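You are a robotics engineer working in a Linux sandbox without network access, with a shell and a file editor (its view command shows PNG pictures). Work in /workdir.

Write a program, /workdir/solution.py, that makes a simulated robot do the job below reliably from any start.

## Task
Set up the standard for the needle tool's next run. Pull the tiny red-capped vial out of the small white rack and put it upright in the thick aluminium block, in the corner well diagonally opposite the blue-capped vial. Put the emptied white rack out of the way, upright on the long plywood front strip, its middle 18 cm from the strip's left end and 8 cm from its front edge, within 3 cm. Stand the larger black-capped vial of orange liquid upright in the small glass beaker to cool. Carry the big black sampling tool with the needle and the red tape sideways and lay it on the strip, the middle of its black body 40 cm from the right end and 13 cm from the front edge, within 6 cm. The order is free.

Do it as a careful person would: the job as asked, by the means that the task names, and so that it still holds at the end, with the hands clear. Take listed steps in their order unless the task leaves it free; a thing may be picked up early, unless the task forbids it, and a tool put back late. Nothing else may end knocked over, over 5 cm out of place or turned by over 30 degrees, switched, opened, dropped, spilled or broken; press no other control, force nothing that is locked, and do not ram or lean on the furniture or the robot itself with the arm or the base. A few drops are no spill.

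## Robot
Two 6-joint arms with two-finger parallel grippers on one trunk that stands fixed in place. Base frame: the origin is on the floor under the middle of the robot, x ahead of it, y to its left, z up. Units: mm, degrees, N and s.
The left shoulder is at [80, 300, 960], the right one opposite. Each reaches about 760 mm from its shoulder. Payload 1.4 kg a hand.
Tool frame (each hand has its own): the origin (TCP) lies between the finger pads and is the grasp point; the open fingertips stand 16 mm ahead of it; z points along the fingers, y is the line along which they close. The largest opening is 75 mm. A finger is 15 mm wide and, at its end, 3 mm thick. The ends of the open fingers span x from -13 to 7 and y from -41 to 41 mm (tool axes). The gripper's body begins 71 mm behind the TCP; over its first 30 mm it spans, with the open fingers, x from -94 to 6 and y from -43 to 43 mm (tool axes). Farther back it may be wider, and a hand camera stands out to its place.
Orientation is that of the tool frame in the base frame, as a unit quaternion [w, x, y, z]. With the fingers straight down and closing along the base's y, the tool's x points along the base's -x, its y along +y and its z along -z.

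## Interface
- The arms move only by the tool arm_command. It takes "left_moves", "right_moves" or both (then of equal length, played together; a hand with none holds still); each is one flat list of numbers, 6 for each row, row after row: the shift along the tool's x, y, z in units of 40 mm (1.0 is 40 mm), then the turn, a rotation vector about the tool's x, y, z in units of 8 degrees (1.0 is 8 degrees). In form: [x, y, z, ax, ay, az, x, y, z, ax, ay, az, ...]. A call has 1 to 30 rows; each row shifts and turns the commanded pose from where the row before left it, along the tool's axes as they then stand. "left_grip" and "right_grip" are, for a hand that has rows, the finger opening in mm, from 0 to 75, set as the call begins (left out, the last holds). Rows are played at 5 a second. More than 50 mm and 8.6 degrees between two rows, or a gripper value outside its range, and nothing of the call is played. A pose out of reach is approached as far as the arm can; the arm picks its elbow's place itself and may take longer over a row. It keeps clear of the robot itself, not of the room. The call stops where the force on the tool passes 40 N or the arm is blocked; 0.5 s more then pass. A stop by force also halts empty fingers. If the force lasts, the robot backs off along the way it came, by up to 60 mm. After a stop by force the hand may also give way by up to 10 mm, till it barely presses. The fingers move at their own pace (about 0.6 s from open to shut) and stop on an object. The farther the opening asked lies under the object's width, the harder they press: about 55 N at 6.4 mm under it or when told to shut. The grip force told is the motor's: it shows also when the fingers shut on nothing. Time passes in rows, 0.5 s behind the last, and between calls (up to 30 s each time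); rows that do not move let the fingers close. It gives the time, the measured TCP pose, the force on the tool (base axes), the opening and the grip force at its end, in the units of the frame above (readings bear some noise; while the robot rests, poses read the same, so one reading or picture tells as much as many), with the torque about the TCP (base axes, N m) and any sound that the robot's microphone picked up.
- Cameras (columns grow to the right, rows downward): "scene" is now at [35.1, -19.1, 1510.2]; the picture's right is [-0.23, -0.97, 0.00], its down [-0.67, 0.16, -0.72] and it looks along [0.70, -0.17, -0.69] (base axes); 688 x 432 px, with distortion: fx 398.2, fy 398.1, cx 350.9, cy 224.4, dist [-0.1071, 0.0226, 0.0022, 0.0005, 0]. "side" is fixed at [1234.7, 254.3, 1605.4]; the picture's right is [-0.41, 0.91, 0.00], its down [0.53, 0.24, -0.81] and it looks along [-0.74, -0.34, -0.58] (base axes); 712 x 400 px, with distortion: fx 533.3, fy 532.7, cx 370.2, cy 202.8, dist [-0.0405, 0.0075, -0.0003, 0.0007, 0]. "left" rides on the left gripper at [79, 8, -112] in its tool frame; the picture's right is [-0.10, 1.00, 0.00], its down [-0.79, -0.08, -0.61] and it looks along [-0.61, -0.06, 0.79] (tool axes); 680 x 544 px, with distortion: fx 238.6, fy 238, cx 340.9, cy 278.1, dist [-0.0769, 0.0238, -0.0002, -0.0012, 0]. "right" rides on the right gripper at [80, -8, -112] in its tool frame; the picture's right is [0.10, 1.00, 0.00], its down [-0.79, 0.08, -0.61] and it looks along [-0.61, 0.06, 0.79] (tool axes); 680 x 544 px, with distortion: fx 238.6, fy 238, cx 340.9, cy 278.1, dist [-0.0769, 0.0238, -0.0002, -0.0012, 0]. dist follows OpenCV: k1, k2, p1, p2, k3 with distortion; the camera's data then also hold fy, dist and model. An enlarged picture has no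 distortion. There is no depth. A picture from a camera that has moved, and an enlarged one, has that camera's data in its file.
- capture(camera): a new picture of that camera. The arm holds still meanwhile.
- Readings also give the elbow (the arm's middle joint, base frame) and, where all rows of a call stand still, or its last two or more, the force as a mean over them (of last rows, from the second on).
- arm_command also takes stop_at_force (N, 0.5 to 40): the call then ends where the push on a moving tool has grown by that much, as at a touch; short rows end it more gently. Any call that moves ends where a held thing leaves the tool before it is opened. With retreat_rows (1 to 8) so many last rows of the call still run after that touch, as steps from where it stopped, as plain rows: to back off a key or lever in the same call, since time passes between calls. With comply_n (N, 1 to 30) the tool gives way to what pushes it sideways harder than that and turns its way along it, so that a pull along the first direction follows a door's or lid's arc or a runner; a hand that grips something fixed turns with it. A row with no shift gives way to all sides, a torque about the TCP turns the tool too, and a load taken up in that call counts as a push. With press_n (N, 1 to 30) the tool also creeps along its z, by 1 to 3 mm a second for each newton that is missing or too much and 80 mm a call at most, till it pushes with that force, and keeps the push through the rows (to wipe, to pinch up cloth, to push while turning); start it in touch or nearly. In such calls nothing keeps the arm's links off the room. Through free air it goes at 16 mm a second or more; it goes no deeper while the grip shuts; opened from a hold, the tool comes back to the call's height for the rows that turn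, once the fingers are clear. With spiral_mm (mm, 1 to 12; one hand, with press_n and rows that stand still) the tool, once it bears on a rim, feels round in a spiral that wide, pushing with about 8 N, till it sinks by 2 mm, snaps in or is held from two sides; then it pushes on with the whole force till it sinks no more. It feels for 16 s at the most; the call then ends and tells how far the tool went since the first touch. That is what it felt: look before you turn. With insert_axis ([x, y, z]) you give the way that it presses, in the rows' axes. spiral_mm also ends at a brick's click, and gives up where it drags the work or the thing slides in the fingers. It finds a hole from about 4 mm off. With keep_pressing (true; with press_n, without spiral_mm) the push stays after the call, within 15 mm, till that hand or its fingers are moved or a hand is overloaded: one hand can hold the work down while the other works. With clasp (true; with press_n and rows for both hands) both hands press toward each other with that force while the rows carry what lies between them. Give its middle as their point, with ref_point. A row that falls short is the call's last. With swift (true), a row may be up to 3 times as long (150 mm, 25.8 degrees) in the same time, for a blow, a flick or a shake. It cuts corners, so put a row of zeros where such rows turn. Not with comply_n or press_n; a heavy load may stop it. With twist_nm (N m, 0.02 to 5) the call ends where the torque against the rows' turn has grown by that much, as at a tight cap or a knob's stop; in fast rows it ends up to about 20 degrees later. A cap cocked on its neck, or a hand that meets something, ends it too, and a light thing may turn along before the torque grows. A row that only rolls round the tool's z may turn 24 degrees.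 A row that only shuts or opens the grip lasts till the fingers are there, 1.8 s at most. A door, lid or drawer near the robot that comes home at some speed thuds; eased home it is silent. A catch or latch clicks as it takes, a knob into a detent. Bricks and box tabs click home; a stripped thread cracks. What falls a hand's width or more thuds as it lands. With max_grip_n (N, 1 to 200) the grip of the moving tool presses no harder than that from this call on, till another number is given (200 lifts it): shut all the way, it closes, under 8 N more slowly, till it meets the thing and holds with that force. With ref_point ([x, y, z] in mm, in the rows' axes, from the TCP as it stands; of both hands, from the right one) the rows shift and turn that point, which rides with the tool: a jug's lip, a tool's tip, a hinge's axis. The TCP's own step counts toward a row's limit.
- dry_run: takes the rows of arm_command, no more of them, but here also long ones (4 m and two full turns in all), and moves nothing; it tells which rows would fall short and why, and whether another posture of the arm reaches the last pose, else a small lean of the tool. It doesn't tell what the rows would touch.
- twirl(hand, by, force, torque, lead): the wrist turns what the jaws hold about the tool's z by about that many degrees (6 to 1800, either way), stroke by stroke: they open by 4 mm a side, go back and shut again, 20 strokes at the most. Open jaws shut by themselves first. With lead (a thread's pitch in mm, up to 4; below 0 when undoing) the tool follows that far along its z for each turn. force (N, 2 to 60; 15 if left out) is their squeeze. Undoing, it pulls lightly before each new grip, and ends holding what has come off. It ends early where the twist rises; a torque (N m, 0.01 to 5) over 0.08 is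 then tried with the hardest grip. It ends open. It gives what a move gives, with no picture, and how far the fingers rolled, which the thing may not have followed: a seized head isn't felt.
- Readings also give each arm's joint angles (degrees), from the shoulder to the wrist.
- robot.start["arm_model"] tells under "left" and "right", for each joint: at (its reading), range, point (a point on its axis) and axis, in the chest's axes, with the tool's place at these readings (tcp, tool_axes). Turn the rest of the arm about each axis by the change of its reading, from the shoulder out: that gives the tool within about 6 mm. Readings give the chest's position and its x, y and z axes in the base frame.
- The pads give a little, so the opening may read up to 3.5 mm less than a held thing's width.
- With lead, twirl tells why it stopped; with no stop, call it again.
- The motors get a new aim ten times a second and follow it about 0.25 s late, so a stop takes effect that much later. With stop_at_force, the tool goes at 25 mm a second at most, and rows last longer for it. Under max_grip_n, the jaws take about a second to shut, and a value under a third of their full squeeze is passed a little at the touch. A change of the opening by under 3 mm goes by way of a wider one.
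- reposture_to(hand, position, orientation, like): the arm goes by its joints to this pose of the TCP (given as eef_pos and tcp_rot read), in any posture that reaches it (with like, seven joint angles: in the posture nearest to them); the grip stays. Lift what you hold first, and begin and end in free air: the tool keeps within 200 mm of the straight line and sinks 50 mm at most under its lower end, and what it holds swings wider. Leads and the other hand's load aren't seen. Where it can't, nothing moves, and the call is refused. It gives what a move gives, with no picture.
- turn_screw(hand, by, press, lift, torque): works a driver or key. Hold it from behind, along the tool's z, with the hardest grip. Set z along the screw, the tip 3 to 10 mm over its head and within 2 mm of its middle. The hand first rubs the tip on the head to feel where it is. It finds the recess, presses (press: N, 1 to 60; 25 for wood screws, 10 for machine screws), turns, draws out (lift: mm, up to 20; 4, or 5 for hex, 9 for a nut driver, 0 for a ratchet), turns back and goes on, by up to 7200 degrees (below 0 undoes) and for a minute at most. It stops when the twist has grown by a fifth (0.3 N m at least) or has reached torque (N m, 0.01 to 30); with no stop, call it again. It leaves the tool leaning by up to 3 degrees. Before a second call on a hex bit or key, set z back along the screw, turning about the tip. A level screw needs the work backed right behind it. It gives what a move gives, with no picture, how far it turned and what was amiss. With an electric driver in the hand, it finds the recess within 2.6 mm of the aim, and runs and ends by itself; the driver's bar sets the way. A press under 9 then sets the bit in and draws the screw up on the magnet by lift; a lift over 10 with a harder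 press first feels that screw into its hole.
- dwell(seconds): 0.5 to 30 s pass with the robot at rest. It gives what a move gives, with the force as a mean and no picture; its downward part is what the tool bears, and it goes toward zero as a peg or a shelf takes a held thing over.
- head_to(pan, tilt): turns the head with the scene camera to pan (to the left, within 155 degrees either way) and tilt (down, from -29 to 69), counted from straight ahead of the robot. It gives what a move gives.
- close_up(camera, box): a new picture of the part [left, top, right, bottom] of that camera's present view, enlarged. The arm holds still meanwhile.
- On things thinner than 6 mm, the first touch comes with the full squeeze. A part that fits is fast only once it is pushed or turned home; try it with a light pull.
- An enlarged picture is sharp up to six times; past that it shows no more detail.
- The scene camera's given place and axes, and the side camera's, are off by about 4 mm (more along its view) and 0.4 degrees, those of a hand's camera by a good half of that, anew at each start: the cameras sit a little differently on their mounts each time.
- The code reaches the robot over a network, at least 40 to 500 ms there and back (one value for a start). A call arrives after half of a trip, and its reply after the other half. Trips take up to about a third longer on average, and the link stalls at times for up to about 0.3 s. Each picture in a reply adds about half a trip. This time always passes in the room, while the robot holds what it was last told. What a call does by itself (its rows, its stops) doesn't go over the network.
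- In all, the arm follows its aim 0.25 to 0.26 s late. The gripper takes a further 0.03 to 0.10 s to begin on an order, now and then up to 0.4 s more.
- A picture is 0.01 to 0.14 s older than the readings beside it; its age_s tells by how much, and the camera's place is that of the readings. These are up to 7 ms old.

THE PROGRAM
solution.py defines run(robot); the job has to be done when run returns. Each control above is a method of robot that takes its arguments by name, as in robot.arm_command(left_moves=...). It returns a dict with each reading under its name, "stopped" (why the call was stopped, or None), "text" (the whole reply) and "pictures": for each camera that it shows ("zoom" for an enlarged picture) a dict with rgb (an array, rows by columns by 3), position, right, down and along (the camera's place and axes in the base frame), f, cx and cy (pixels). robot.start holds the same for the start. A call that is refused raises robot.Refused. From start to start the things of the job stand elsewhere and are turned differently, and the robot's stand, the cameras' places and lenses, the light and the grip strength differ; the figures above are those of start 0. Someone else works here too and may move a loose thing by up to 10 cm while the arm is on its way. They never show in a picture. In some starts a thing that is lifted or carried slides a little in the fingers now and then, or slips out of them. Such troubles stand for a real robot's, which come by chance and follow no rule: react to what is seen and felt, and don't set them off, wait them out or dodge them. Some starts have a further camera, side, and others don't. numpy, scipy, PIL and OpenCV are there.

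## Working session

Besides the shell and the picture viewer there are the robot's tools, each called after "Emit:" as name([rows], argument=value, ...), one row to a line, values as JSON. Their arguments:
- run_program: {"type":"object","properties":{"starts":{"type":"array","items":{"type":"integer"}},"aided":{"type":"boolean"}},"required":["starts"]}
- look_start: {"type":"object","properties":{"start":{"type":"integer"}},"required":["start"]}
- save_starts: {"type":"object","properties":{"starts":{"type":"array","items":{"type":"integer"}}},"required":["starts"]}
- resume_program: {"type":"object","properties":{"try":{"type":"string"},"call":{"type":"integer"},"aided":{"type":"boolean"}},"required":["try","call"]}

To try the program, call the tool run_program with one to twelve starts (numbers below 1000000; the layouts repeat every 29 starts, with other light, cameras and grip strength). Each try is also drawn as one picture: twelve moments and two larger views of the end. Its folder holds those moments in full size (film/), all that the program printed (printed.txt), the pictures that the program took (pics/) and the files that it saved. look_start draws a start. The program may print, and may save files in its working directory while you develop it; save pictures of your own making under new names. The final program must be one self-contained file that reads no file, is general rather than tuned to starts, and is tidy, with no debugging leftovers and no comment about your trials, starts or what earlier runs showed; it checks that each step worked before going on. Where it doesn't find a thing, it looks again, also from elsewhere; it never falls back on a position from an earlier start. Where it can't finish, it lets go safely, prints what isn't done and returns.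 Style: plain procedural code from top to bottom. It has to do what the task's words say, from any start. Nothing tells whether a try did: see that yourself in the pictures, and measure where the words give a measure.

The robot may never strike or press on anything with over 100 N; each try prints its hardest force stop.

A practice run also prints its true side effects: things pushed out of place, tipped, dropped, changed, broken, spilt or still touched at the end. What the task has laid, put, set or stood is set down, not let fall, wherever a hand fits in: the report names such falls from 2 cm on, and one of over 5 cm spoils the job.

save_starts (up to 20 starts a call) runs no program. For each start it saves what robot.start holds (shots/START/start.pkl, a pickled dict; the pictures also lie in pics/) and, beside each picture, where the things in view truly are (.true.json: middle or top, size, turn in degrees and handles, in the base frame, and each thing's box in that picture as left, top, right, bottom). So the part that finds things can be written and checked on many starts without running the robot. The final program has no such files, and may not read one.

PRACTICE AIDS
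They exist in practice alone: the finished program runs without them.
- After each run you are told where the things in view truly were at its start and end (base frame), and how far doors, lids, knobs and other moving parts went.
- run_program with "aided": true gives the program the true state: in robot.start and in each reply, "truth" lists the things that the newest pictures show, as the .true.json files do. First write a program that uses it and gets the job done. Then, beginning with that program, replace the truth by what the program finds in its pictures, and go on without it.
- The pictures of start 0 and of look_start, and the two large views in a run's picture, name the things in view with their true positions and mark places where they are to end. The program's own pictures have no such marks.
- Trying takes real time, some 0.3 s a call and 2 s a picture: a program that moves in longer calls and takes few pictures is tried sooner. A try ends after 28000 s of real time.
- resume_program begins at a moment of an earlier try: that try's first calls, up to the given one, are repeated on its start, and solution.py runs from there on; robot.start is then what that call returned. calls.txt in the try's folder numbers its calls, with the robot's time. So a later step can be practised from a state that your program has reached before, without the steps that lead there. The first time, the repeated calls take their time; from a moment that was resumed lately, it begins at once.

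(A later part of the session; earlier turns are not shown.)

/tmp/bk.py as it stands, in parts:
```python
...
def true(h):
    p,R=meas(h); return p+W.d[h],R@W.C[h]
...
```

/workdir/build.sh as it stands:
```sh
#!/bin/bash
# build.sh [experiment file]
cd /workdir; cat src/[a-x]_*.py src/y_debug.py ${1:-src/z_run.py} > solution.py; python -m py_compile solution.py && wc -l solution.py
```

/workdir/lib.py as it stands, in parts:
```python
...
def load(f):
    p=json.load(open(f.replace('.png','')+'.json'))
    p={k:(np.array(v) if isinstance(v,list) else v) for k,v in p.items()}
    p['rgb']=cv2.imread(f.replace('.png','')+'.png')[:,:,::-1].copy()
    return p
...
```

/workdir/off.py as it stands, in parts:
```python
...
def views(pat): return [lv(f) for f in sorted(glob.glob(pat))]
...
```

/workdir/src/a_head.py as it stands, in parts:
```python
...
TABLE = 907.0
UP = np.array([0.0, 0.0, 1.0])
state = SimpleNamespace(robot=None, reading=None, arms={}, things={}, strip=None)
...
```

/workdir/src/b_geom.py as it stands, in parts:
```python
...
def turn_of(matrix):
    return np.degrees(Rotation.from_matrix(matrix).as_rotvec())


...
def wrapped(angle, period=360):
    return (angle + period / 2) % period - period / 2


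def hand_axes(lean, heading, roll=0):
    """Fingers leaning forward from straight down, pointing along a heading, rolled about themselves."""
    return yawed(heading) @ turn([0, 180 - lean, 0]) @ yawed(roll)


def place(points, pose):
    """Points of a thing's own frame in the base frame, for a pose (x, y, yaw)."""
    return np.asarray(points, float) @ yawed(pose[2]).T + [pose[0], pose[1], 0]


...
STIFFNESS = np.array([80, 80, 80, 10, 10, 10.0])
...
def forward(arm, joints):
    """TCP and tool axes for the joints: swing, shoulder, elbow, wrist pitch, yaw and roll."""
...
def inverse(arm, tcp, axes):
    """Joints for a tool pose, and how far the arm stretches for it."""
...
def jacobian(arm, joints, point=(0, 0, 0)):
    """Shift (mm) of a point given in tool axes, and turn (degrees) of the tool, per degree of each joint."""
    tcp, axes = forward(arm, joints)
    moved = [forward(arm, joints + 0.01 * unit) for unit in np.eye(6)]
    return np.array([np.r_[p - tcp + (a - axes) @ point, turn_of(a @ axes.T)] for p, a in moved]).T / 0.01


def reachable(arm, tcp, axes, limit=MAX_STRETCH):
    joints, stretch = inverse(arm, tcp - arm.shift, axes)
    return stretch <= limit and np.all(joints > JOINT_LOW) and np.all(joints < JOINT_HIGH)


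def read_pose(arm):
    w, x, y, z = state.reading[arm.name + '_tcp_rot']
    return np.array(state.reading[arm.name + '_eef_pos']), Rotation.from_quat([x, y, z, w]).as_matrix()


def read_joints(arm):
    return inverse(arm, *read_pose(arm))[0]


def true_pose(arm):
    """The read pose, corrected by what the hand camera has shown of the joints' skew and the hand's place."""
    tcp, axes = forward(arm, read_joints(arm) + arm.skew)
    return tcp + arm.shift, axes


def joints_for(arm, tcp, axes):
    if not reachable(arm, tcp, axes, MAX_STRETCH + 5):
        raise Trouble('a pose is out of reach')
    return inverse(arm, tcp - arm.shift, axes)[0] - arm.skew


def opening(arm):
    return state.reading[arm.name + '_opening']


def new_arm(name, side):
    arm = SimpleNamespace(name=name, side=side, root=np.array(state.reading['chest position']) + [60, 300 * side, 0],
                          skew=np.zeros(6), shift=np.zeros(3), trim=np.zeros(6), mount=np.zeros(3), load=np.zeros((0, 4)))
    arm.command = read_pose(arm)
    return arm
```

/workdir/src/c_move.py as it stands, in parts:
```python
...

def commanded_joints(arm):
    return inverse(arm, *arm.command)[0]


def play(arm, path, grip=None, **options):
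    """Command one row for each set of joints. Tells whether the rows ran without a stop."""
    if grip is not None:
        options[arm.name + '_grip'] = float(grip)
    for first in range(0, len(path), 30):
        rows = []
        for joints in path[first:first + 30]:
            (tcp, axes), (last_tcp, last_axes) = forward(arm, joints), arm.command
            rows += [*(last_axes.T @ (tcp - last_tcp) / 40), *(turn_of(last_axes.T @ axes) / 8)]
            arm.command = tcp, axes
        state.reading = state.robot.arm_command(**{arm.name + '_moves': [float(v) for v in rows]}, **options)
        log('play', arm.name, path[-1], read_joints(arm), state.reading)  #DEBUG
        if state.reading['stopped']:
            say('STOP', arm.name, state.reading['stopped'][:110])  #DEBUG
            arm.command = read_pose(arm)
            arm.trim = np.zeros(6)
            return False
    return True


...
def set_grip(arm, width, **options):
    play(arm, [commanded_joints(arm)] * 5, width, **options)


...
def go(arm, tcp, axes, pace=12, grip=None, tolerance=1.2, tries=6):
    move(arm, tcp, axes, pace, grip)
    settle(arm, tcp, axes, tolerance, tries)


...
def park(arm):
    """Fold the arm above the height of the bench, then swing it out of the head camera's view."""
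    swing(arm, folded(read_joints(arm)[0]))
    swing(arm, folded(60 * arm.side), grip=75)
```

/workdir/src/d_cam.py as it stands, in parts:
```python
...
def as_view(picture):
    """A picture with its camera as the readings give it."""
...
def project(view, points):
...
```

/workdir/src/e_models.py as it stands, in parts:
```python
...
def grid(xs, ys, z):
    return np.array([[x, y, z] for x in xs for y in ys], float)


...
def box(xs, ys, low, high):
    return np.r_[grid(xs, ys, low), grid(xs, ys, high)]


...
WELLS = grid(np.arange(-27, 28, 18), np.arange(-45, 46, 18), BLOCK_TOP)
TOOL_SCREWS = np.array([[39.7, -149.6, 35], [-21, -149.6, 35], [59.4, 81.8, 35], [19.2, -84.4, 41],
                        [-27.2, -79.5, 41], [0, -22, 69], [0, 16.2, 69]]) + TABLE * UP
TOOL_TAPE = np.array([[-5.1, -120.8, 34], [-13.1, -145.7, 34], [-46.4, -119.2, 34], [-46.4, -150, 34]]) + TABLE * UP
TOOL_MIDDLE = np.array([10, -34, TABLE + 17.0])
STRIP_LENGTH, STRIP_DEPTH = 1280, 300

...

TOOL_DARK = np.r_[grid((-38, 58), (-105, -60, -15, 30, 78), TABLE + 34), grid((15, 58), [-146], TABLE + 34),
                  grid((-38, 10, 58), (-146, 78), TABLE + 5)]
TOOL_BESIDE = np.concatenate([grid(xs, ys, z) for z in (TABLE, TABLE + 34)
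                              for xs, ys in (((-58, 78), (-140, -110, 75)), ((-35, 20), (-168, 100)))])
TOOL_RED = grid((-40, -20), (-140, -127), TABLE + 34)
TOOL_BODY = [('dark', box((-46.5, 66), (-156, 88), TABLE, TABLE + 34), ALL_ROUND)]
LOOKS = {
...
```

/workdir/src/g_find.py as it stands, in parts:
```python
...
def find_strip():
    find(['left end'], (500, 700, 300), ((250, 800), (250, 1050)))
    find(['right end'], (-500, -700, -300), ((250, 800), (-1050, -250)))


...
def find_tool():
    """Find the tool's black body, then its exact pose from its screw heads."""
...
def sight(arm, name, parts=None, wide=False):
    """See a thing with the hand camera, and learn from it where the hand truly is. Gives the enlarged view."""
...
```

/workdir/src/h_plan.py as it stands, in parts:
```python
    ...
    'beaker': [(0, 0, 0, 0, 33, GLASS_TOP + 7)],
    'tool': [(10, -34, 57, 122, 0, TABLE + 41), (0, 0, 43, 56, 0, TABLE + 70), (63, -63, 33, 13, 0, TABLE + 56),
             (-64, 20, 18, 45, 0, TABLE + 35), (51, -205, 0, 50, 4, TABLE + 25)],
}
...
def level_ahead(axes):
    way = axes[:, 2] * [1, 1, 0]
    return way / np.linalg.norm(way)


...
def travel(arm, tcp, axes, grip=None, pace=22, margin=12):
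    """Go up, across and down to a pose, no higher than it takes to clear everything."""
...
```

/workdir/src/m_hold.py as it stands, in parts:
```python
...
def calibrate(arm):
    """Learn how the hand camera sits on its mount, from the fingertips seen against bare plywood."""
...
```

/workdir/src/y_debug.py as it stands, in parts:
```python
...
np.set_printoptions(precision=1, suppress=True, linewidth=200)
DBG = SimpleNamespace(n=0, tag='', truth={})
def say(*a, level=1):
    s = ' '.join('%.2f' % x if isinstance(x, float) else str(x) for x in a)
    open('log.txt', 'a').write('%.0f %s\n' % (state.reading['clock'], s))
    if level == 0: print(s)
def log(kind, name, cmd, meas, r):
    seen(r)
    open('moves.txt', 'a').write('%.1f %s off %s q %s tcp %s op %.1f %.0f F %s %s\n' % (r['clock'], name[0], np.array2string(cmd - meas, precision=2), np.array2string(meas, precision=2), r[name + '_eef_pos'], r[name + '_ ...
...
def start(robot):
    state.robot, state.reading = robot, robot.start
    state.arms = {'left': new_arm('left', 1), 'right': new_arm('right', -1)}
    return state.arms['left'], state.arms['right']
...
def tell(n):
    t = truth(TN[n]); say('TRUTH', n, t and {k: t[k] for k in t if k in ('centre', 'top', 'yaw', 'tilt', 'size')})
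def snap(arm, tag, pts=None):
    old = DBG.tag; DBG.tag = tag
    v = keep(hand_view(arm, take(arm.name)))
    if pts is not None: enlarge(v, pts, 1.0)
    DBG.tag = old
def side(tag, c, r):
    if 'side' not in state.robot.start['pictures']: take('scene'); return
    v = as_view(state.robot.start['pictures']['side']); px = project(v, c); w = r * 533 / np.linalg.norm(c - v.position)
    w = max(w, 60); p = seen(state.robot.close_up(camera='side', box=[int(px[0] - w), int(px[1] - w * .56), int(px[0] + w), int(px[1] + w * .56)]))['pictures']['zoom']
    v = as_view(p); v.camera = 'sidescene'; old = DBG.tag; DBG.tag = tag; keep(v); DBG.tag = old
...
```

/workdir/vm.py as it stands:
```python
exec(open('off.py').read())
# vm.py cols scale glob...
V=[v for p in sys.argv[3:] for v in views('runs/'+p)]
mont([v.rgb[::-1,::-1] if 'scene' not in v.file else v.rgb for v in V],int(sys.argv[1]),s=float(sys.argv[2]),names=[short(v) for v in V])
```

View /workdir/start0/pics/000_side.png

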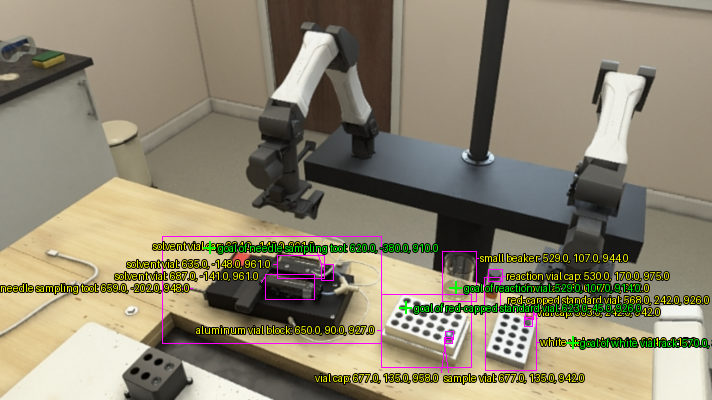

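```bash
cd /workdir; python t13.py; ls runs/015_start16 | head -50; python vm.py 3 0.6 '015_start16/v0*lift*' 
```

```text
 0 far  r621 y +8 mid [ 676. -177.] goal [ 620. -380.] pull 10 lean 59 u74 stretch 503 err 99 [-0.  -4.3 -2.7 -7.6  0.9  1.6]
 1 far  r612 y-13 mid [ 633. -115.] goal [ 620. -280.] pull 0 lean 55 u69 stretch 501 err 90 [ 0.  -4.2 -2.7 -7.4 -0.2  1.5]
 2 near r562 y+10 mid [ 606. -250.] goal [ 620. -330.] pull 0 lean 25 u60 stretch 491 err 64 [ 0.  -3.8 -2.6 -6.4 -1.6 -0.8]
 3 far  r610 y -2 mid [ 661. -189.] goal [ 620. -330.] pull 0 lean 56 u70 stretch 503 err 96 [-0.  -4.3 -2.7 -7.5  0.7  1.6]
 4 far  r661 y-11 mid [ 698. -151.] goal [ 620. -330.] pull 35 lean 60 u75 stretch 501 err 99 [ 0.  -4.3 -2.8 -8.   0.   1.6]
 5 far  r501 y -2 mid [ 549. -192.] goal [ 520. -330.] pull 0 lean 45 u61 stretch 444 err 70 [ 0.  -3.5 -2.5 -5.9  0.9  1.3]
 6 far  r542 y +3 mid [ 604. -228.] goal [ 620. -380.] pull 0 lean 45 u61 stretch 488 err 75 [-0.  -3.8 -2.5 -5.6  1.3  1.3]
 7 near r617 y +8 mid [ 662. -239.] goal [ 620. -380.] pull 0 lean 34 u60 stretch 501 err 84 [ 0.  -4.2 -2.8 -8.6 -1.6 -1.1]
 8 far  r545 y-13 mid [ 599. -243.] goal [ 570. -330.] pull 0 lean 45 u61 stretch 479 err 74 [-0.  -3.8 -2.5 -5.9  0.7  1.3]
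 9 far  r626 y -4 mid [ 659. -130.] goal [ 570. -330.] pull 0 lean 60 u75 stretch 501 err 101 [ 0.  -4.3 -2.8 -8.   0.2  1.6]
10 far  r593 y-15 mid [ 640. -211.] goal [ 620. -330.] pull 0 lean 50 u65 stretch 501 err 85 [-0.  -4.1 -2.6 -6.8  0.3  1.4]
11 near r512 y-18 mid [ 573. -253.] goal [ 570. -330.] pull 0 lean 25 u60 stretch 487 err 54 [ 0.  -3.5 -2.3 -4.5 -3.7 -0.8]
12 far  r597 y-11 mid [ 655. -255.] goal [ 620. -380.] pull 0 lean 52 u66 stretch 503 err 89 [-0.  -4.2 -2.7 -7.   0.6  1.5]
13 far  r602 y -4 mid [ 668. -286.] goal [ 620. -380.] pull 0 lean 56 u70 stretch 501 err 95 [ 0.  -4.2 -2.7 -7.3  1.   1.6]
14 far  r666 y-11 mid [ 707. -164.] goal [ 670. -330.] pull 40 lean 60 u75 stretch 501 err 100 [-0.  -4.3 -2.8 -8.   0.1  1.6]
15 far  r649 y+19 mid [ 719. -209.] goal [ 670. -380.] pull 55 lean 60 u75 stretch 502 err 95 [ 0.  -4.2 -2.7 -7.   1.5  1.6]
16 near r492 y +0 mid [ 540. -223.] goal [ 570. -330.] pull 0 lean 25 u60 stretch 448 err 56 [-0.  -3.3 -2.5 -5.7 -2.7 -0.8]
17 far  r561 y -1 mid [ 605. -167.] goal [ 620. -330.] pull 0 lean 45 u61 stretch 496 err 76 [-0.  -3.9 -2.5 -5.9  0.9  1.3]
18 near r531 y +1 mid [ 564. -138.] goal [ 620. -280.] pull 0 lean 25 u60 stretch 491 err 57 [ 0.  -3.6 -2.4 -5.1 -3.3 -0.8]
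19 far  r613 y +8 mid [641. -97.] goal [ 620. -280.] pull 0 lean 58 u73 stretch 500 err 98 [ 0.  -4.3 -2.8 -7.7  0.7  1.6]
20 near r511 y-12 mid [ 569. -253.] goal [ 570. -380.] pull 0 lean 25 u60 stretch 476 err 56 [ 0.  -3.5 -2.4 -5.1 -3.3 -0.8]
21 near r475 y-10 mid [ 529. -228.] goal [ 570. -330.] pull 0 lean 25 u60 stretch 449 err 52 [ 0.  -3.2 -2.4 -4.9 -3.4 -0.8]
22 far  r631 y+10 mid [ 674. -131.] goal [ 620. -280.] pull 15 lean 60 u75 stretch 503 err 101 [-0.  -4.3 -2.8 -7.8  0.8  1.6]
23 near r544 y -3 mid [ 589. -176.] goal [ 620. -330.] pull 0 lean 25 u60 stretch 502 err 58 [ 0.  -3.7 -2.4 -5.2 -3.2 -0.8]
24 near r509 y +4 mid [ 548. -176.] goal [ 570. -330.] pull 0 lean 25 u60 stretch 464 err 57 [-0.  -3.4 -2.5 -5.6 -2.8 -0.8]
25 near r556 y-19 mid [ 612. -186.] goal [ 620. -280.] pull 0 lean 35 u60 stretch 502 err 67 [-0.  -3.8 -2.4 -5.6 -4.9 -1.1]
26 near r579 y+20 mid [ 618. -251.] goal [ 620. -330.] pull 0 lean 25 u60 stretch 499 err 65 [ 0.  -3.9 -2.6 -6.6 -0.7 -0.8]
27 near r493 y -2 mid [ 536. -177.] goal [ 570. -330.] pull 0 lean 25 u60 stretch 460 err 55 [-0.  -3.3 -2.4 -5.1 -3.3 -0.8]
28 far  r559 y +0 mid [ 587. -121.] goal [ 570. -330.] pull 0 lean 45 u61 stretch 492 err 76 [ 0.  -3.9 -2.5 -5.9  0.8  1.3]
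calls.txt
film
film.png
log.txt
moves.txt
pics
printed.txt
solution.py
v000_f0_leftZ.pkl
v001_f0_rightZ.pkl
v002_survey_scene.pkl
v003_survey_scene.pkl
v004_survey_scene.pkl
v005_survey_sceneZ.pkl
v006_f1_rightZ.pkl
v007_f1_rightZ.pkl
v008_f1_rightZ.pkl
v009_tool_right.pkl
v010_tool_rightZ.pkl
v011_tool_right.pkl
v012_tool_rightZ.pkl
v013_lift_sidesceneZ.pkl
v014_lift_sidesceneZ.pkl
v015_lift_sidesceneZ.pkl
v016_lift_sidesceneZ.pkl
v017_lift_sidesceneZ.pkl
v018_lift_sidesceneZ.pkl
v019_lift_sidesceneZ.pkl
v020_lift_sidesceneZ.pkl
v021_lift_sidesceneZ.pkl
v022_lift_sidesceneZ.pkl
```

```bash
cd /workdir; ls runs/016_start0; python vm.py 2 1.0 '016_start0/v00[3]*' '015_start16/v005*' '015_start16/v010*' '015_start16/v019*'; python - <<E
import json
for t in json.load(open('shots/0/pics/000_scene.true.json'))['things']:
    if 'tool' in t['name'] or 'solvent' in t['name']: print(t)
E
```

```text
calls.txt
film
film.png
log.txt
moves.txt
pics
printed.txt
solution.py
v000_survey_scene.pkl
v001_survey_scene.pkl
v002_survey_scene.pkl
v003_survey_sceneZ.pkl
v004_mount_rightZ.pkl
v005_mount_rightZ.pkl
v006_tool_right.pkl
v007_tool_rightZ.pkl
v008_tool_right.pkl
v009_tool_rightZ.pkl
v010_tpre_right.pkl
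v011_tpre_rightZ.pkl
v012_tpre_right.pkl
v013_tpre_rightZ.pkl
v014_tgrip_right.pkl
v015_tgrip_rightZ.pkl
v016_bear_sidesceneZ.pkl
v017_bear_sidesceneZ.pkl
v018_bear_sidesceneZ.pkl
v019_tgrip_right.pkl
v020_tgrip_rightZ.pkl
v021_bear_sidesceneZ.pkl
v022_tgrip_right.pkl
v023_tgrip_rightZ.pkl
v024_bear_sidesceneZ.pkl
v025_bear_sidesceneZ.pkl
v026_bear_sidesceneZ.pkl
v027_end_sidesceneZ.pkl
{'name': 'needle sampling tool', 'centre': [659.0, -202.0, 948.0], 'size': [236.0, 390.0, 83.0], 'yaw': 8.0, 'tilt': 0, 'foot_top_z': [907.0, 990.0], 'box': [275, 170, 433, 254]}
{'name': 'solvent vial', 'centre': [635.0, -148.0, 961.0], 'size': [28.0, 28.0, 94.0], 'yaw': 8.0, 'tilt': 90, 'foot_top_z': [946.0, 976.0], 'box': [329, 201, 370, 223]}
{'name': 'solvent vial cap', 'centre': [634.0, -142.0, 961.0], 'size': [27.0, 27.0, 89.0], 'yaw': 8.0, 'tilt': 90, 'foot_top_z': [946.0, 975.0], 'box': [322, 211, 332, 225]}
{'name': 'solvent vial', 'centre': [687.0, -141.0, 961.0], 'size': [28.0, 28.0, 94.0], 'yaw': 8.0, 'tilt': 90, 'foot_top_z': [946.0, 976.0], 'box': [321, 186, 359, 208]}
```

View /tmp/m.png

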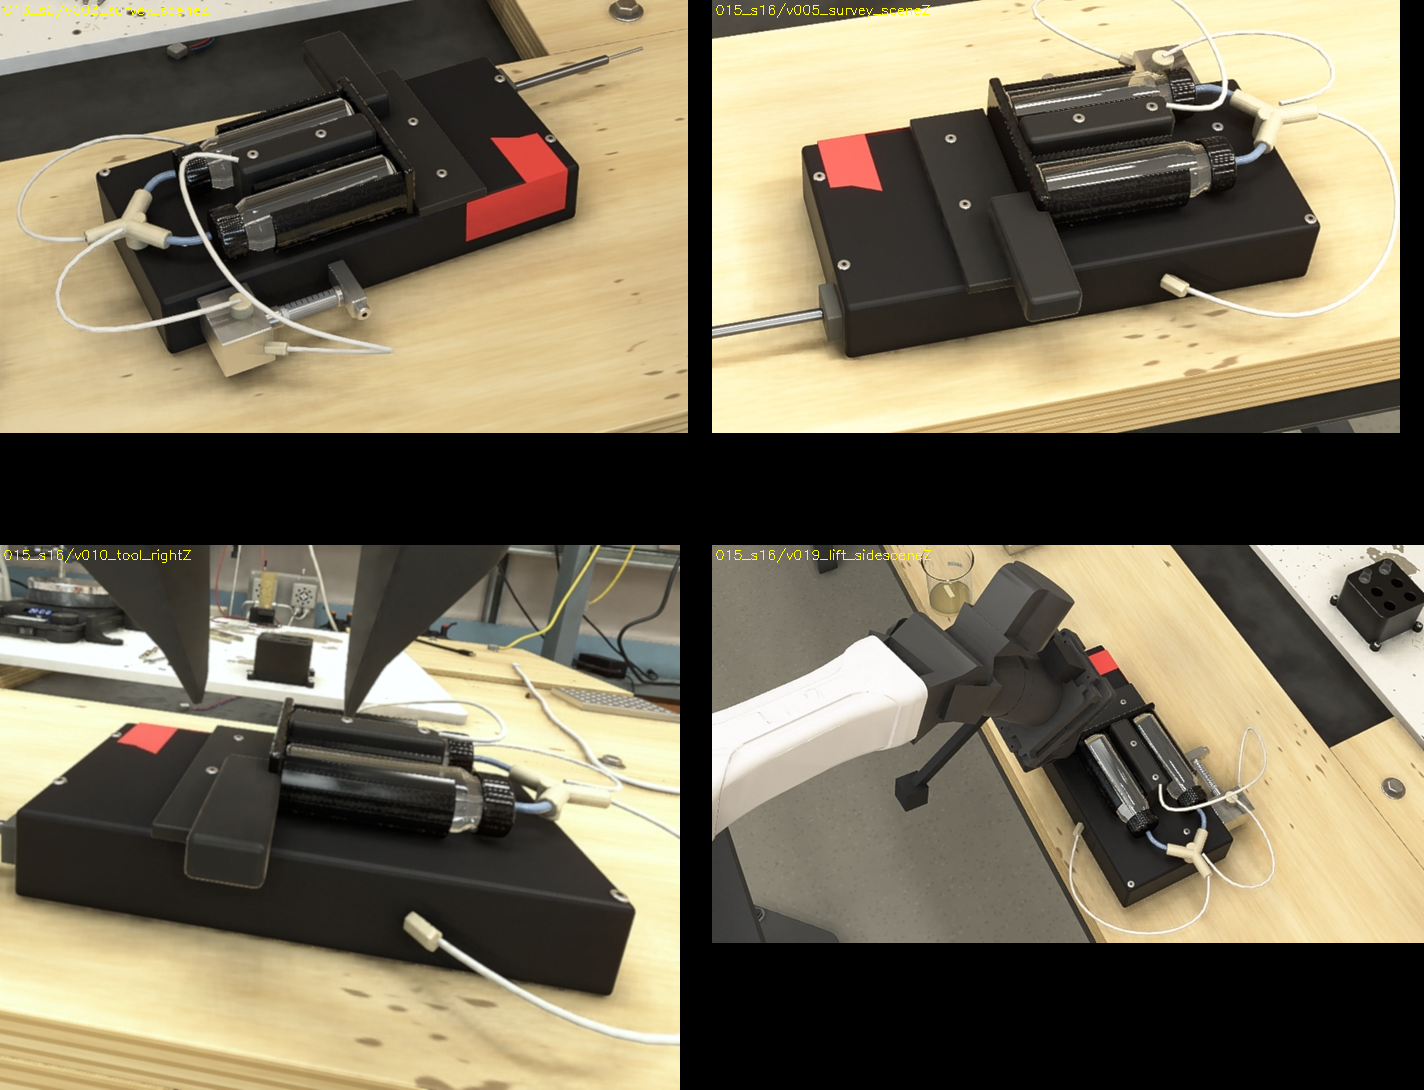

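```bash
cd /workdir; cp -r src old/src_a; python - <<'E'
import re
def sub(f,a,b,n=1):
    s=open(f).read(); assert s.count(a)>=1,(f,a); open(f,'w').write(s.replace(a,b))
sub('src/e_models.py',"""TOOL_SCREWS = np.array([[39.7, -149.6, 35], [-21, -149.6, 35], [59.4, 81.8, 35], [19.2, -84.4, 41],
                        [-27.2, -79.5, 41], [0, -22, 69], [0, 16.2, 69]]) + TABLE * UP
TOOL_TAPE = np.array([[-5.1, -120.8, 34], [-13.1, -145.7, 34], [-46.4, -119.2, 34], [-46.4, -150, 34]]) + TABLE * UP
TOOL_MIDDLE = np.array([10, -34, TABLE + 17.0])
""","""TOOL_TOP = TABLE + 40
TOOL_SCREWS = np.array([[39.7, -149.6, 1], [-21, -149.6, 1], [59.4, 81.8, 1], [19.2, -84.4, 7],
                        [-27.2, -79.5, 7], [0, -22, 35], [0, 16.2, 35]]) + TOOL_TOP * UP
TOOL_MIDDLE = np.array([10, -34, TABLE + 20.0])
""")
sub('src/e_models.py','TABLE + 34), grid((15, 58), [-146], TABLE + 34)','TOOL_TOP), grid((15, 58), [-146], TOOL_TOP)')
sub('src/e_models.py','for z in (TABLE, TABLE + 34)','for z in (TABLE, TOOL_TOP)')
sub('src/e_models.py','(-140, -127), TABLE + 34)','(-140, -127), TOOL_TOP)')
sub('src/e_models.py','(-156, 88), TABLE, TABLE + 34)','(-156, 88), TABLE, TOOL_TOP)')
sub('src/h_plan.py',"""[(10, -34, 57, 122, 0, TABLE + 41), (0, 0, 43, 56, 0, TABLE + 70), (63, -63, 33, 13, 0, TABLE + 56),
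             (-64, 20, 18, 45, 0, TABLE + 35), (51, -205, 0, 50, 4, TABLE + 25)]""","""[(10, -34, 57, 122, 0, TOOL_TOP + 7), (0, 0, 43, 56, 0, TOOL_TOP + 35), (63, -63, 33, 13, 0, TOOL_TOP + 22),
             (-64, 20, 18, 45, 0, TOOL_TOP), (51, -205, 0, 50, 4, TABLE + 28)]""")
sub('src/b_geom.py',"""mount=np.zeros(3), load=np.zeros((0, 4)))
    arm.command = read_pose(arm)
    return arm
""","""mount=np.zeros(3),
                          load=np.zeros((0, 4)), weight=0.0, balance=np.zeros(3))
    arm.command, arm.aim = read_pose(arm), read_joints(arm)
    return arm
""")
sub('src/c_move.py',"""def commanded_joints(arm):
    return inverse(arm, *arm.command)[0]
""","""def commanded_joints(arm):
    return arm.aim


def sag(arm, joints, weight):
    \"\"\"How far the soft joints must be commanded past their places to bear a weight at the hand's balance point.\"\"\"
    return np.degrees(np.degrees(weight * jacobian(arm, joints, arm.balance)[2]) / 1000 / STIFFNESS)
""")
sub('src/c_move.py',"""def play(arm, path, grip=None, **options):
    \"\"\"Command one row for each set of joints. Tells whether the rows ran without a stop.\"\"\"
    if grip is not None:
        options[arm.name + '_grip'] = float(grip)
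    for first in range(0, len(path), 30):
        rows = []
        for joints in path[first:first + 30]:
            (tcp, axes), (last_tcp, last_axes) = forward(arm, joints), arm.command
            rows += [*(last_axes.T @ (tcp - last_tcp) / 40), *(turn_of(last_axes.T @ axes) / 8)]
            arm.command = tcp, axes
""","""def play(arm, path, grip=None, weight=None, **options):
    \"\"\"Command one row for each set of joints, easing over to a new weight. Tells whether they ran without a stop.\"\"\"
    if grip is not None:
        options[arm.name + '_grip'] = float(grip)
    options.update(DBG.options)  #DEBUG
    weights = np.linspace(arm.weight, arm.weight if weight is None else weight, len(path) + 1)[1:]
    for first in range(0, len(path), 30):
        rows = []
        for arm.aim, arm.weight in zip(path[first:first + 30], weights[first:]):
            last_tcp, last_axes = arm.command
            arm.command = tcp, axes = forward(arm, arm.aim + (sag(arm, arm.aim, arm.weight) if arm.weight else 0))
            rows += [*(last_axes.T @ (tcp - last_tcp) / 40), *(turn_of(last_axes.T @ axes) / 8)]
""")
sub('src/c_move.py',"""            arm.command = read_pose(arm)
            arm.trim = np.zeros(6)
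""","""            arm.command, arm.aim, arm.trim, arm.weight = read_pose(arm), read_joints(arm), np.zeros(6), 0.0
""")
sub('src/y_debug.py',"truth={})","truth={}, options={})")
E
cat > src/o_tool.py <<'E'


# ---------------------------------------------------------------- the sampling tool

TOOL_WEIGHT = 10.0
TOOL_BALANCE = np.array([12, -30, TABLE + 28])
FINGER_CORNER = np.array([6.0, 0, 16])


def tool_goal():
    return np.r_[state.things['right end'][:2] + [130, 400], TOOL_MIDDLE[2]]


def tab_hold(pose, lean):
    """The hand's pose on the tool's bracket. Where that points away, the fingers have to clear the vials' cradle."""
    axes = hand_axes(lean, wrapped(pose[2], 180))
    slant = np.radians(lean)
    along = 39 + 17.5 * np.tan(slant) + 3 / np.cos(slant) if abs(wrapped(pose[2])) < 90 else 58
    return place([along, -63, TOOL_TOP + 9], pose) - axes @ FINGER_CORNER, axes
E
cat >> src/y_debug.py <<'E'
def err(arm):
    (p, a), (q, b) = arm.command, read_pose(arm); return '%.0fmm %.1fdeg' % (np.linalg.norm(p - q), np.linalg.norm(turn_of(a @ b.T)))
E
cat > e9.py <<'E'
def run(robot):
    L, arm = start(robot); park(L); park(arm)
    DBG.tag = 'survey'; find_strip(); find_tool(); DBG.tag = 'mount'; calibrate(arm)
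    pose = state.things['tool']
    def choose():
        return next(l for l in range(42, 63) if reachable(arm, tab_hold(pose, l)[0] + 15 * UP, tab_hold(pose, l)[1], 507))
    lean = choose(); tcp, axes = tab_hold(pose, lean); say('joints', lean, *inverse(arm, tcp, axes))
    DBG.tag = 'tool'
    travel(arm, tcp + 70 * UP - 60 * level_ahead(axes), axes, 45); sight(arm, 'tool', wide=True)
    lean = choose(); tcp, axes = tab_hold(pose, lean); go(arm, tcp + 32 * UP - 15 * level_ahead(axes), axes, tolerance=2); sight(arm, 'tool')
    tcp, axes = tab_hold(pose, lean); go(arm, tcp + 15 * UP, axes, tolerance=2, pace=6); go(arm, tcp, axes, tolerance=1.5, pace=5)
    c = tcp + 16 * axes[:, 2]; snap(arm, 'tpre', c + box((-25, 25), (-25, 25), -25, 25)); say('pre', lean, true_pose(arm)[0] - tcp); tell('tool')
    set_grip(arm, 0, max_grip_n=200); say('grip', float(opening(arm)), float(state.reading['right_grip_force']), true_pose(arm)[0] - tcp, commanded_joints(arm) - read_joints(arm))
    side('grip', tcp, 120)
    tcp, axes = true_pose(arm); arm.balance = (place(TOOL_BALANCE, pose) - tcp) @ axes
    DBG.options = dict(comply_n=30)
    for w, dz in [(5, 0), (8, 5), (10, 15), (10, 30), (11, 30), (12, 30), (13, 30)]:
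        q = joints_for(arm, tcp + [0, 0, dz] - 0.5 * dz * level_ahead(axes), axes); ok = play(arm, np.linspace(arm.aim, q, 7)[1:], weight=w)
        say('lift', w, dz, ok, true_pose(arm)[0] - tcp, turn_of(true_pose(arm)[1] @ axes.T), err(arm), float(opening(arm)), state.reading['right_wrist_force'])
        side('lift', tcp, 250); tell('tool')
        if not ok: say(state.reading['text'][:600]); break
    say(state.reading['text'][:900])
    play(arm, np.linspace(arm.aim, joints_for(arm, tcp, axes), 12)[1:], weight=0)
    say('down', true_pose(arm)[0] - tcp, turn_of(true_pose(arm)[1] @ axes.T), err(arm))
E
./build.sh e9.py
```

```text
1137 solution.py
```

Emit:
run_program(starts=[3], aided=true)

```text
start 3: the program crashed; ended at 24 s after 12 calls; force stops 0; side effects: none; picture: runs/017_start3/film.png
truly, at the start (base frame, mm): red-capped standard vial middle [682.0, 322.0, 926.0], turned -90.0 degrees; front right well of the vial block top [623.0, 95.0, 926.0], turned -90.0 degrees; reaction vial middle [530.0, 220.0, 942.0], turned -90.0 degrees; small beaker middle [521.0, 93.0, 944.0], turned -159.0 degrees; white vial rack middle [718.0, 304.0, 915.0], turned -90.0 degrees; plywood front strip top [621.0, -85.0, 907.0], turned -90.0 degrees; needle sampling tool middle [640.0, -211.0, 948.0], turned -2.0 degrees; reaction vial cap middle [530.0, 220.0, 975.0], turned -90.0 degrees; syringe plunger middle [589.0, -158.0, 931.0], slid to 0.0 (shut 0.0, open 30.0); solvent vial middle [626.0, -154.0, 961.0], turned -2.0 degrees; vial cap middle [682.0, 322.0, 942.0], turned -90.0 degrees; aluminum vial block middle [650.0, 140.0, 927.0], turned -90.0 degrees; sample vial middle [677.0, 185.0, 942.0], turned -90.0 degrees; solvent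 vial cap middle [626.0, -148.0, 961.0], turned -2.0 degrees; vial cap middle [677.0, 185.0, 958.0], turned -90.0 degrees; solvent vial middle [679.0, -156.0, 961.0], turned -2.0 degrees
truly, at the end (base frame, mm): red-capped standard vial middle [682.0, 322.0, 926.0], turned -90.0 degrees; front right well of the vial block top [623.0, 95.0, 926.0], turned -90.0 degrees; reaction vial middle [530.0, 220.0, 942.0], turned -90.0 degrees; small beaker middle [521.0, 93.0, 944.0], turned -159.0 degrees; white vial rack middle [718.0, 304.0, 915.0], turned -90.0 degrees; plywood front strip top [621.0, -85.0, 907.0], turned -90.0 degrees; needle sampling tool middle [640.0, -211.0, 948.0], turned -2.0 degrees
truly, parts that move: syringe plunger slides from 0 (shut) to 30 (open) mm: 0 at the start, 0 to 0 on the way, 0 at the end
Traceback (most recent call last):
  File "solution.py", line 1116, in run
    DBG.tag = 'survey'; find_strip(); find_tool(); DBG.tag = 'mount'; calibrate(arm)
                        ~~~~~~~~~~^^
  File "solution.py", line 645, in find_strip
    find(['right end'], (-500, -700, -300), ((250, 800), (-1050, -250)))
    ~~~~^^^^^^^^^^^^^^^^^^^^^^^^^^^^^^^^^^^^^^^^^^^^^^^^^^^^^^^^^^^^^^^^
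  File "solution.py", line 640, in find
    raise Trouble('the %s is not to be seen' % missing[0])
<run_path>.Trouble: the right end is not to be seen
```

```bash
cd /workdir; cat runs/017_start3/log.txt; python vm.py 2 1.0 '017_start3/v*'
```

```text
14 view 0 survey
14 find left end [487.5 556.7   0.4] 0.62 0.90 [ 2.5 -6.7]
14 view 1 survey
14 find right end [ 266.4 -331.8    1.9] 0.51 0.21 [ 223.6 -398.2]
14 view 2 survey
14 find right end [ 262.2 -340.     1.9] 0.49 0.27 [ 227.8 -390. ]
14 view 3 survey
14 find right end [ 492.2 -736.8    0.4] 0.55 0.81 [-2.2  6.8]
```

View /tmp/m.png

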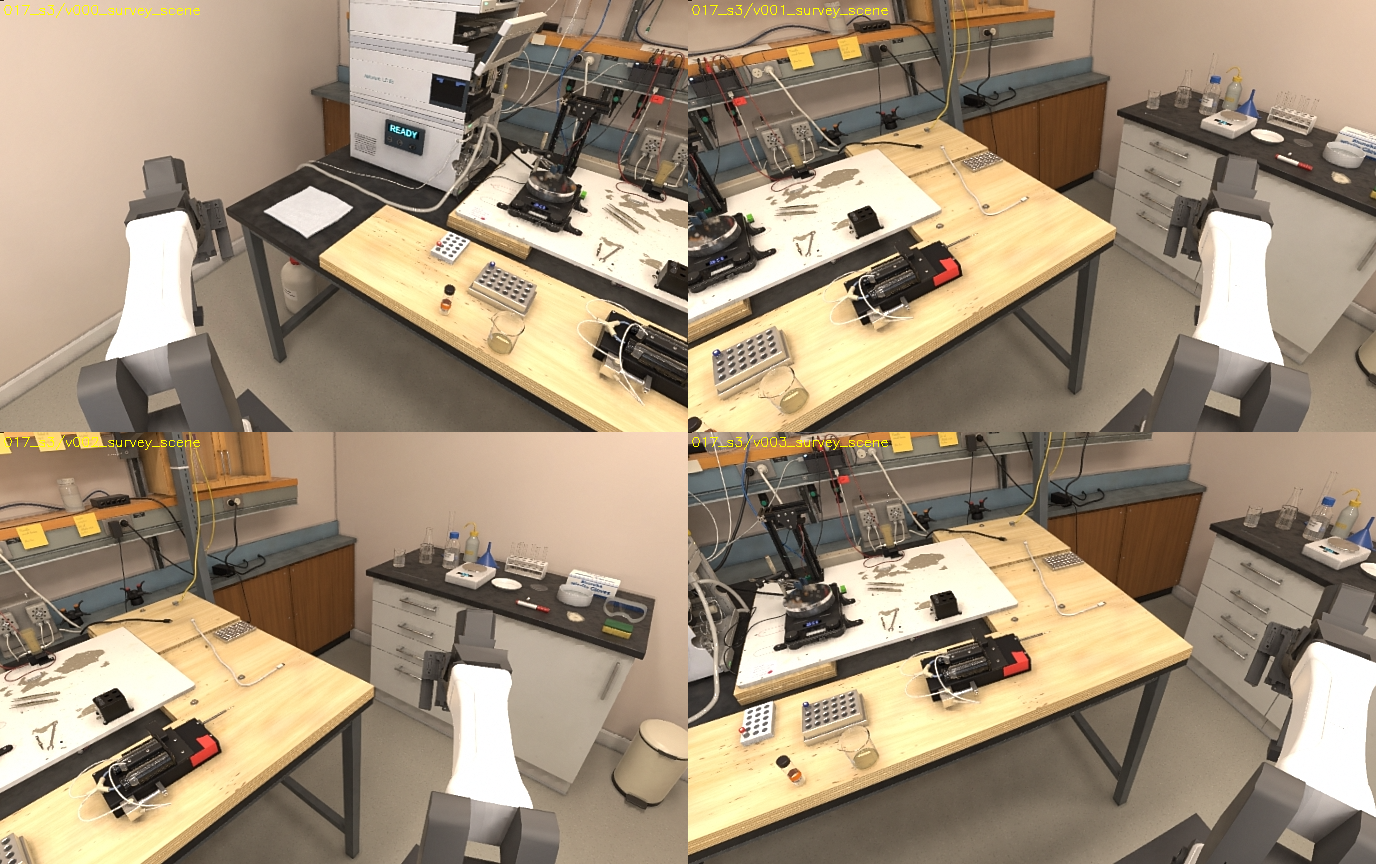

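```bash
cd /workdir; cat > t14.py <<'E'
exec(open('off.py').read())
import json
out={c:[] for c in ('scene','left','right')}
for k in range(40):
    S=pickle.load(open('shots/%d/start.pkl'%k,'rb'))
    T={t['name']:t for t in json.load(open('shots/%d/pics/000_scene.true.json'%k))['things']}
    c=T['plywood front strip']['top']
    for cam in out:
        v=as_view(S['pictures'][cam]); logs=np.log(cv2.GaussianBlur(v.rgb.astype(np.float32),(0,0),0.7)+15)
        P=grid(np.arange(c[0]-110,c[0]+110,6),np.arange(c[1]-600,c[1]+600,6),TABLE); px=project(v,P); ok=np.all((px>0)&(px<np.array(v.rgb.shape[1::-1])-1),1)&((P-v.position)@v.axes[2]>50)
        s=logs[px[ok,1].astype(int),px[ok,0].astype(int)]; s=s[(s[:,1]>4.8)&(s[:,0]-s[:,2]>0.15)]
        w=np.median(s,0)
        sample=logs[::4,::4].reshape(-1,3); warm=sample[(abs(sample[:,0]-sample[:,2]-0.45)<0.25)&(abs(sample[:,0]-sample[:,1]-0.13)<0.12)]; wood=np.median(warm[warm[:,1]>=np.median(warm[:,1])],0)
        out[cam].append([w[1],w[0]-w[1],w[1]-w[2],*(wood-w)])
np.set_printoptions(precision=2)
for c in out: a=np.array(out[c]); print(c,'min',a.min(0),'max',a.max(0),'sd',a.std(0))
for v in views('runs/017_start3/v*'):
    logs=np.log(cv2.GaussianBlur(v.rgb.astype(np.float32),(0,0),0.7)+15); sample=logs[::4,::4].reshape(-1,3); warm=sample[(abs(sample[:,0]-sample[:,2]-0.45)<0.25)&(abs(sample[:,0]-sample[:,1]-0.13)<0.12)]; print(np.median(warm[warm[:,1]>=np.median(warm[:,1])],0))
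print(out['scene'][3])
E
python t14.py
```

```text
Traceback (most recent call last):
  File "/workdir/t14.py", line 7, in <module>
    c=T['plywood front strip']['top']
      ~^^^^^^^^^^^^^^^^^^^^^^^
KeyError: 'plywood front strip'
```

```bash
cd /workdir; sed -i "s/c=T\['plywood front strip'\]\['top'\]/c=np.array(T['front right well of the vial block']['top'])+[-2,-180,0]/" t14.py; python t14.py
```

```text
scene min [ 5.19  0.    0.19 -0.32 -0.33 -0.26] max [5.59 0.16 0.31 0.04 0.04 0.04] sd [0.08 0.03 0.03 0.09 0.1  0.08]
left min [ 5.11 -0.    0.17 -0.4  -0.44 -0.43] max [5.56 0.14 0.28 0.16 0.18 0.23] sd [0.12 0.03 0.03 0.14 0.14 0.14]
right min [ 5.21  0.01  0.19 -0.38 -0.38 -0.33] max [5.58 0.17 0.33 0.03 0.03 0.04] sd [0.09 0.04 0.03 0.14 0.15 0.12]
[5.47 5.36 5.21]
[5.44 5.3  5.1 ]
[5.48 5.34 5.15]
[5.44 5.28 5.04]
[np.float32(5.4136586), np.float32(0.16478014), np.float32(0.24936676), np.float32(-0.21561909), np.float32(-0.19768429), np.float32(-0.16698313)]
```

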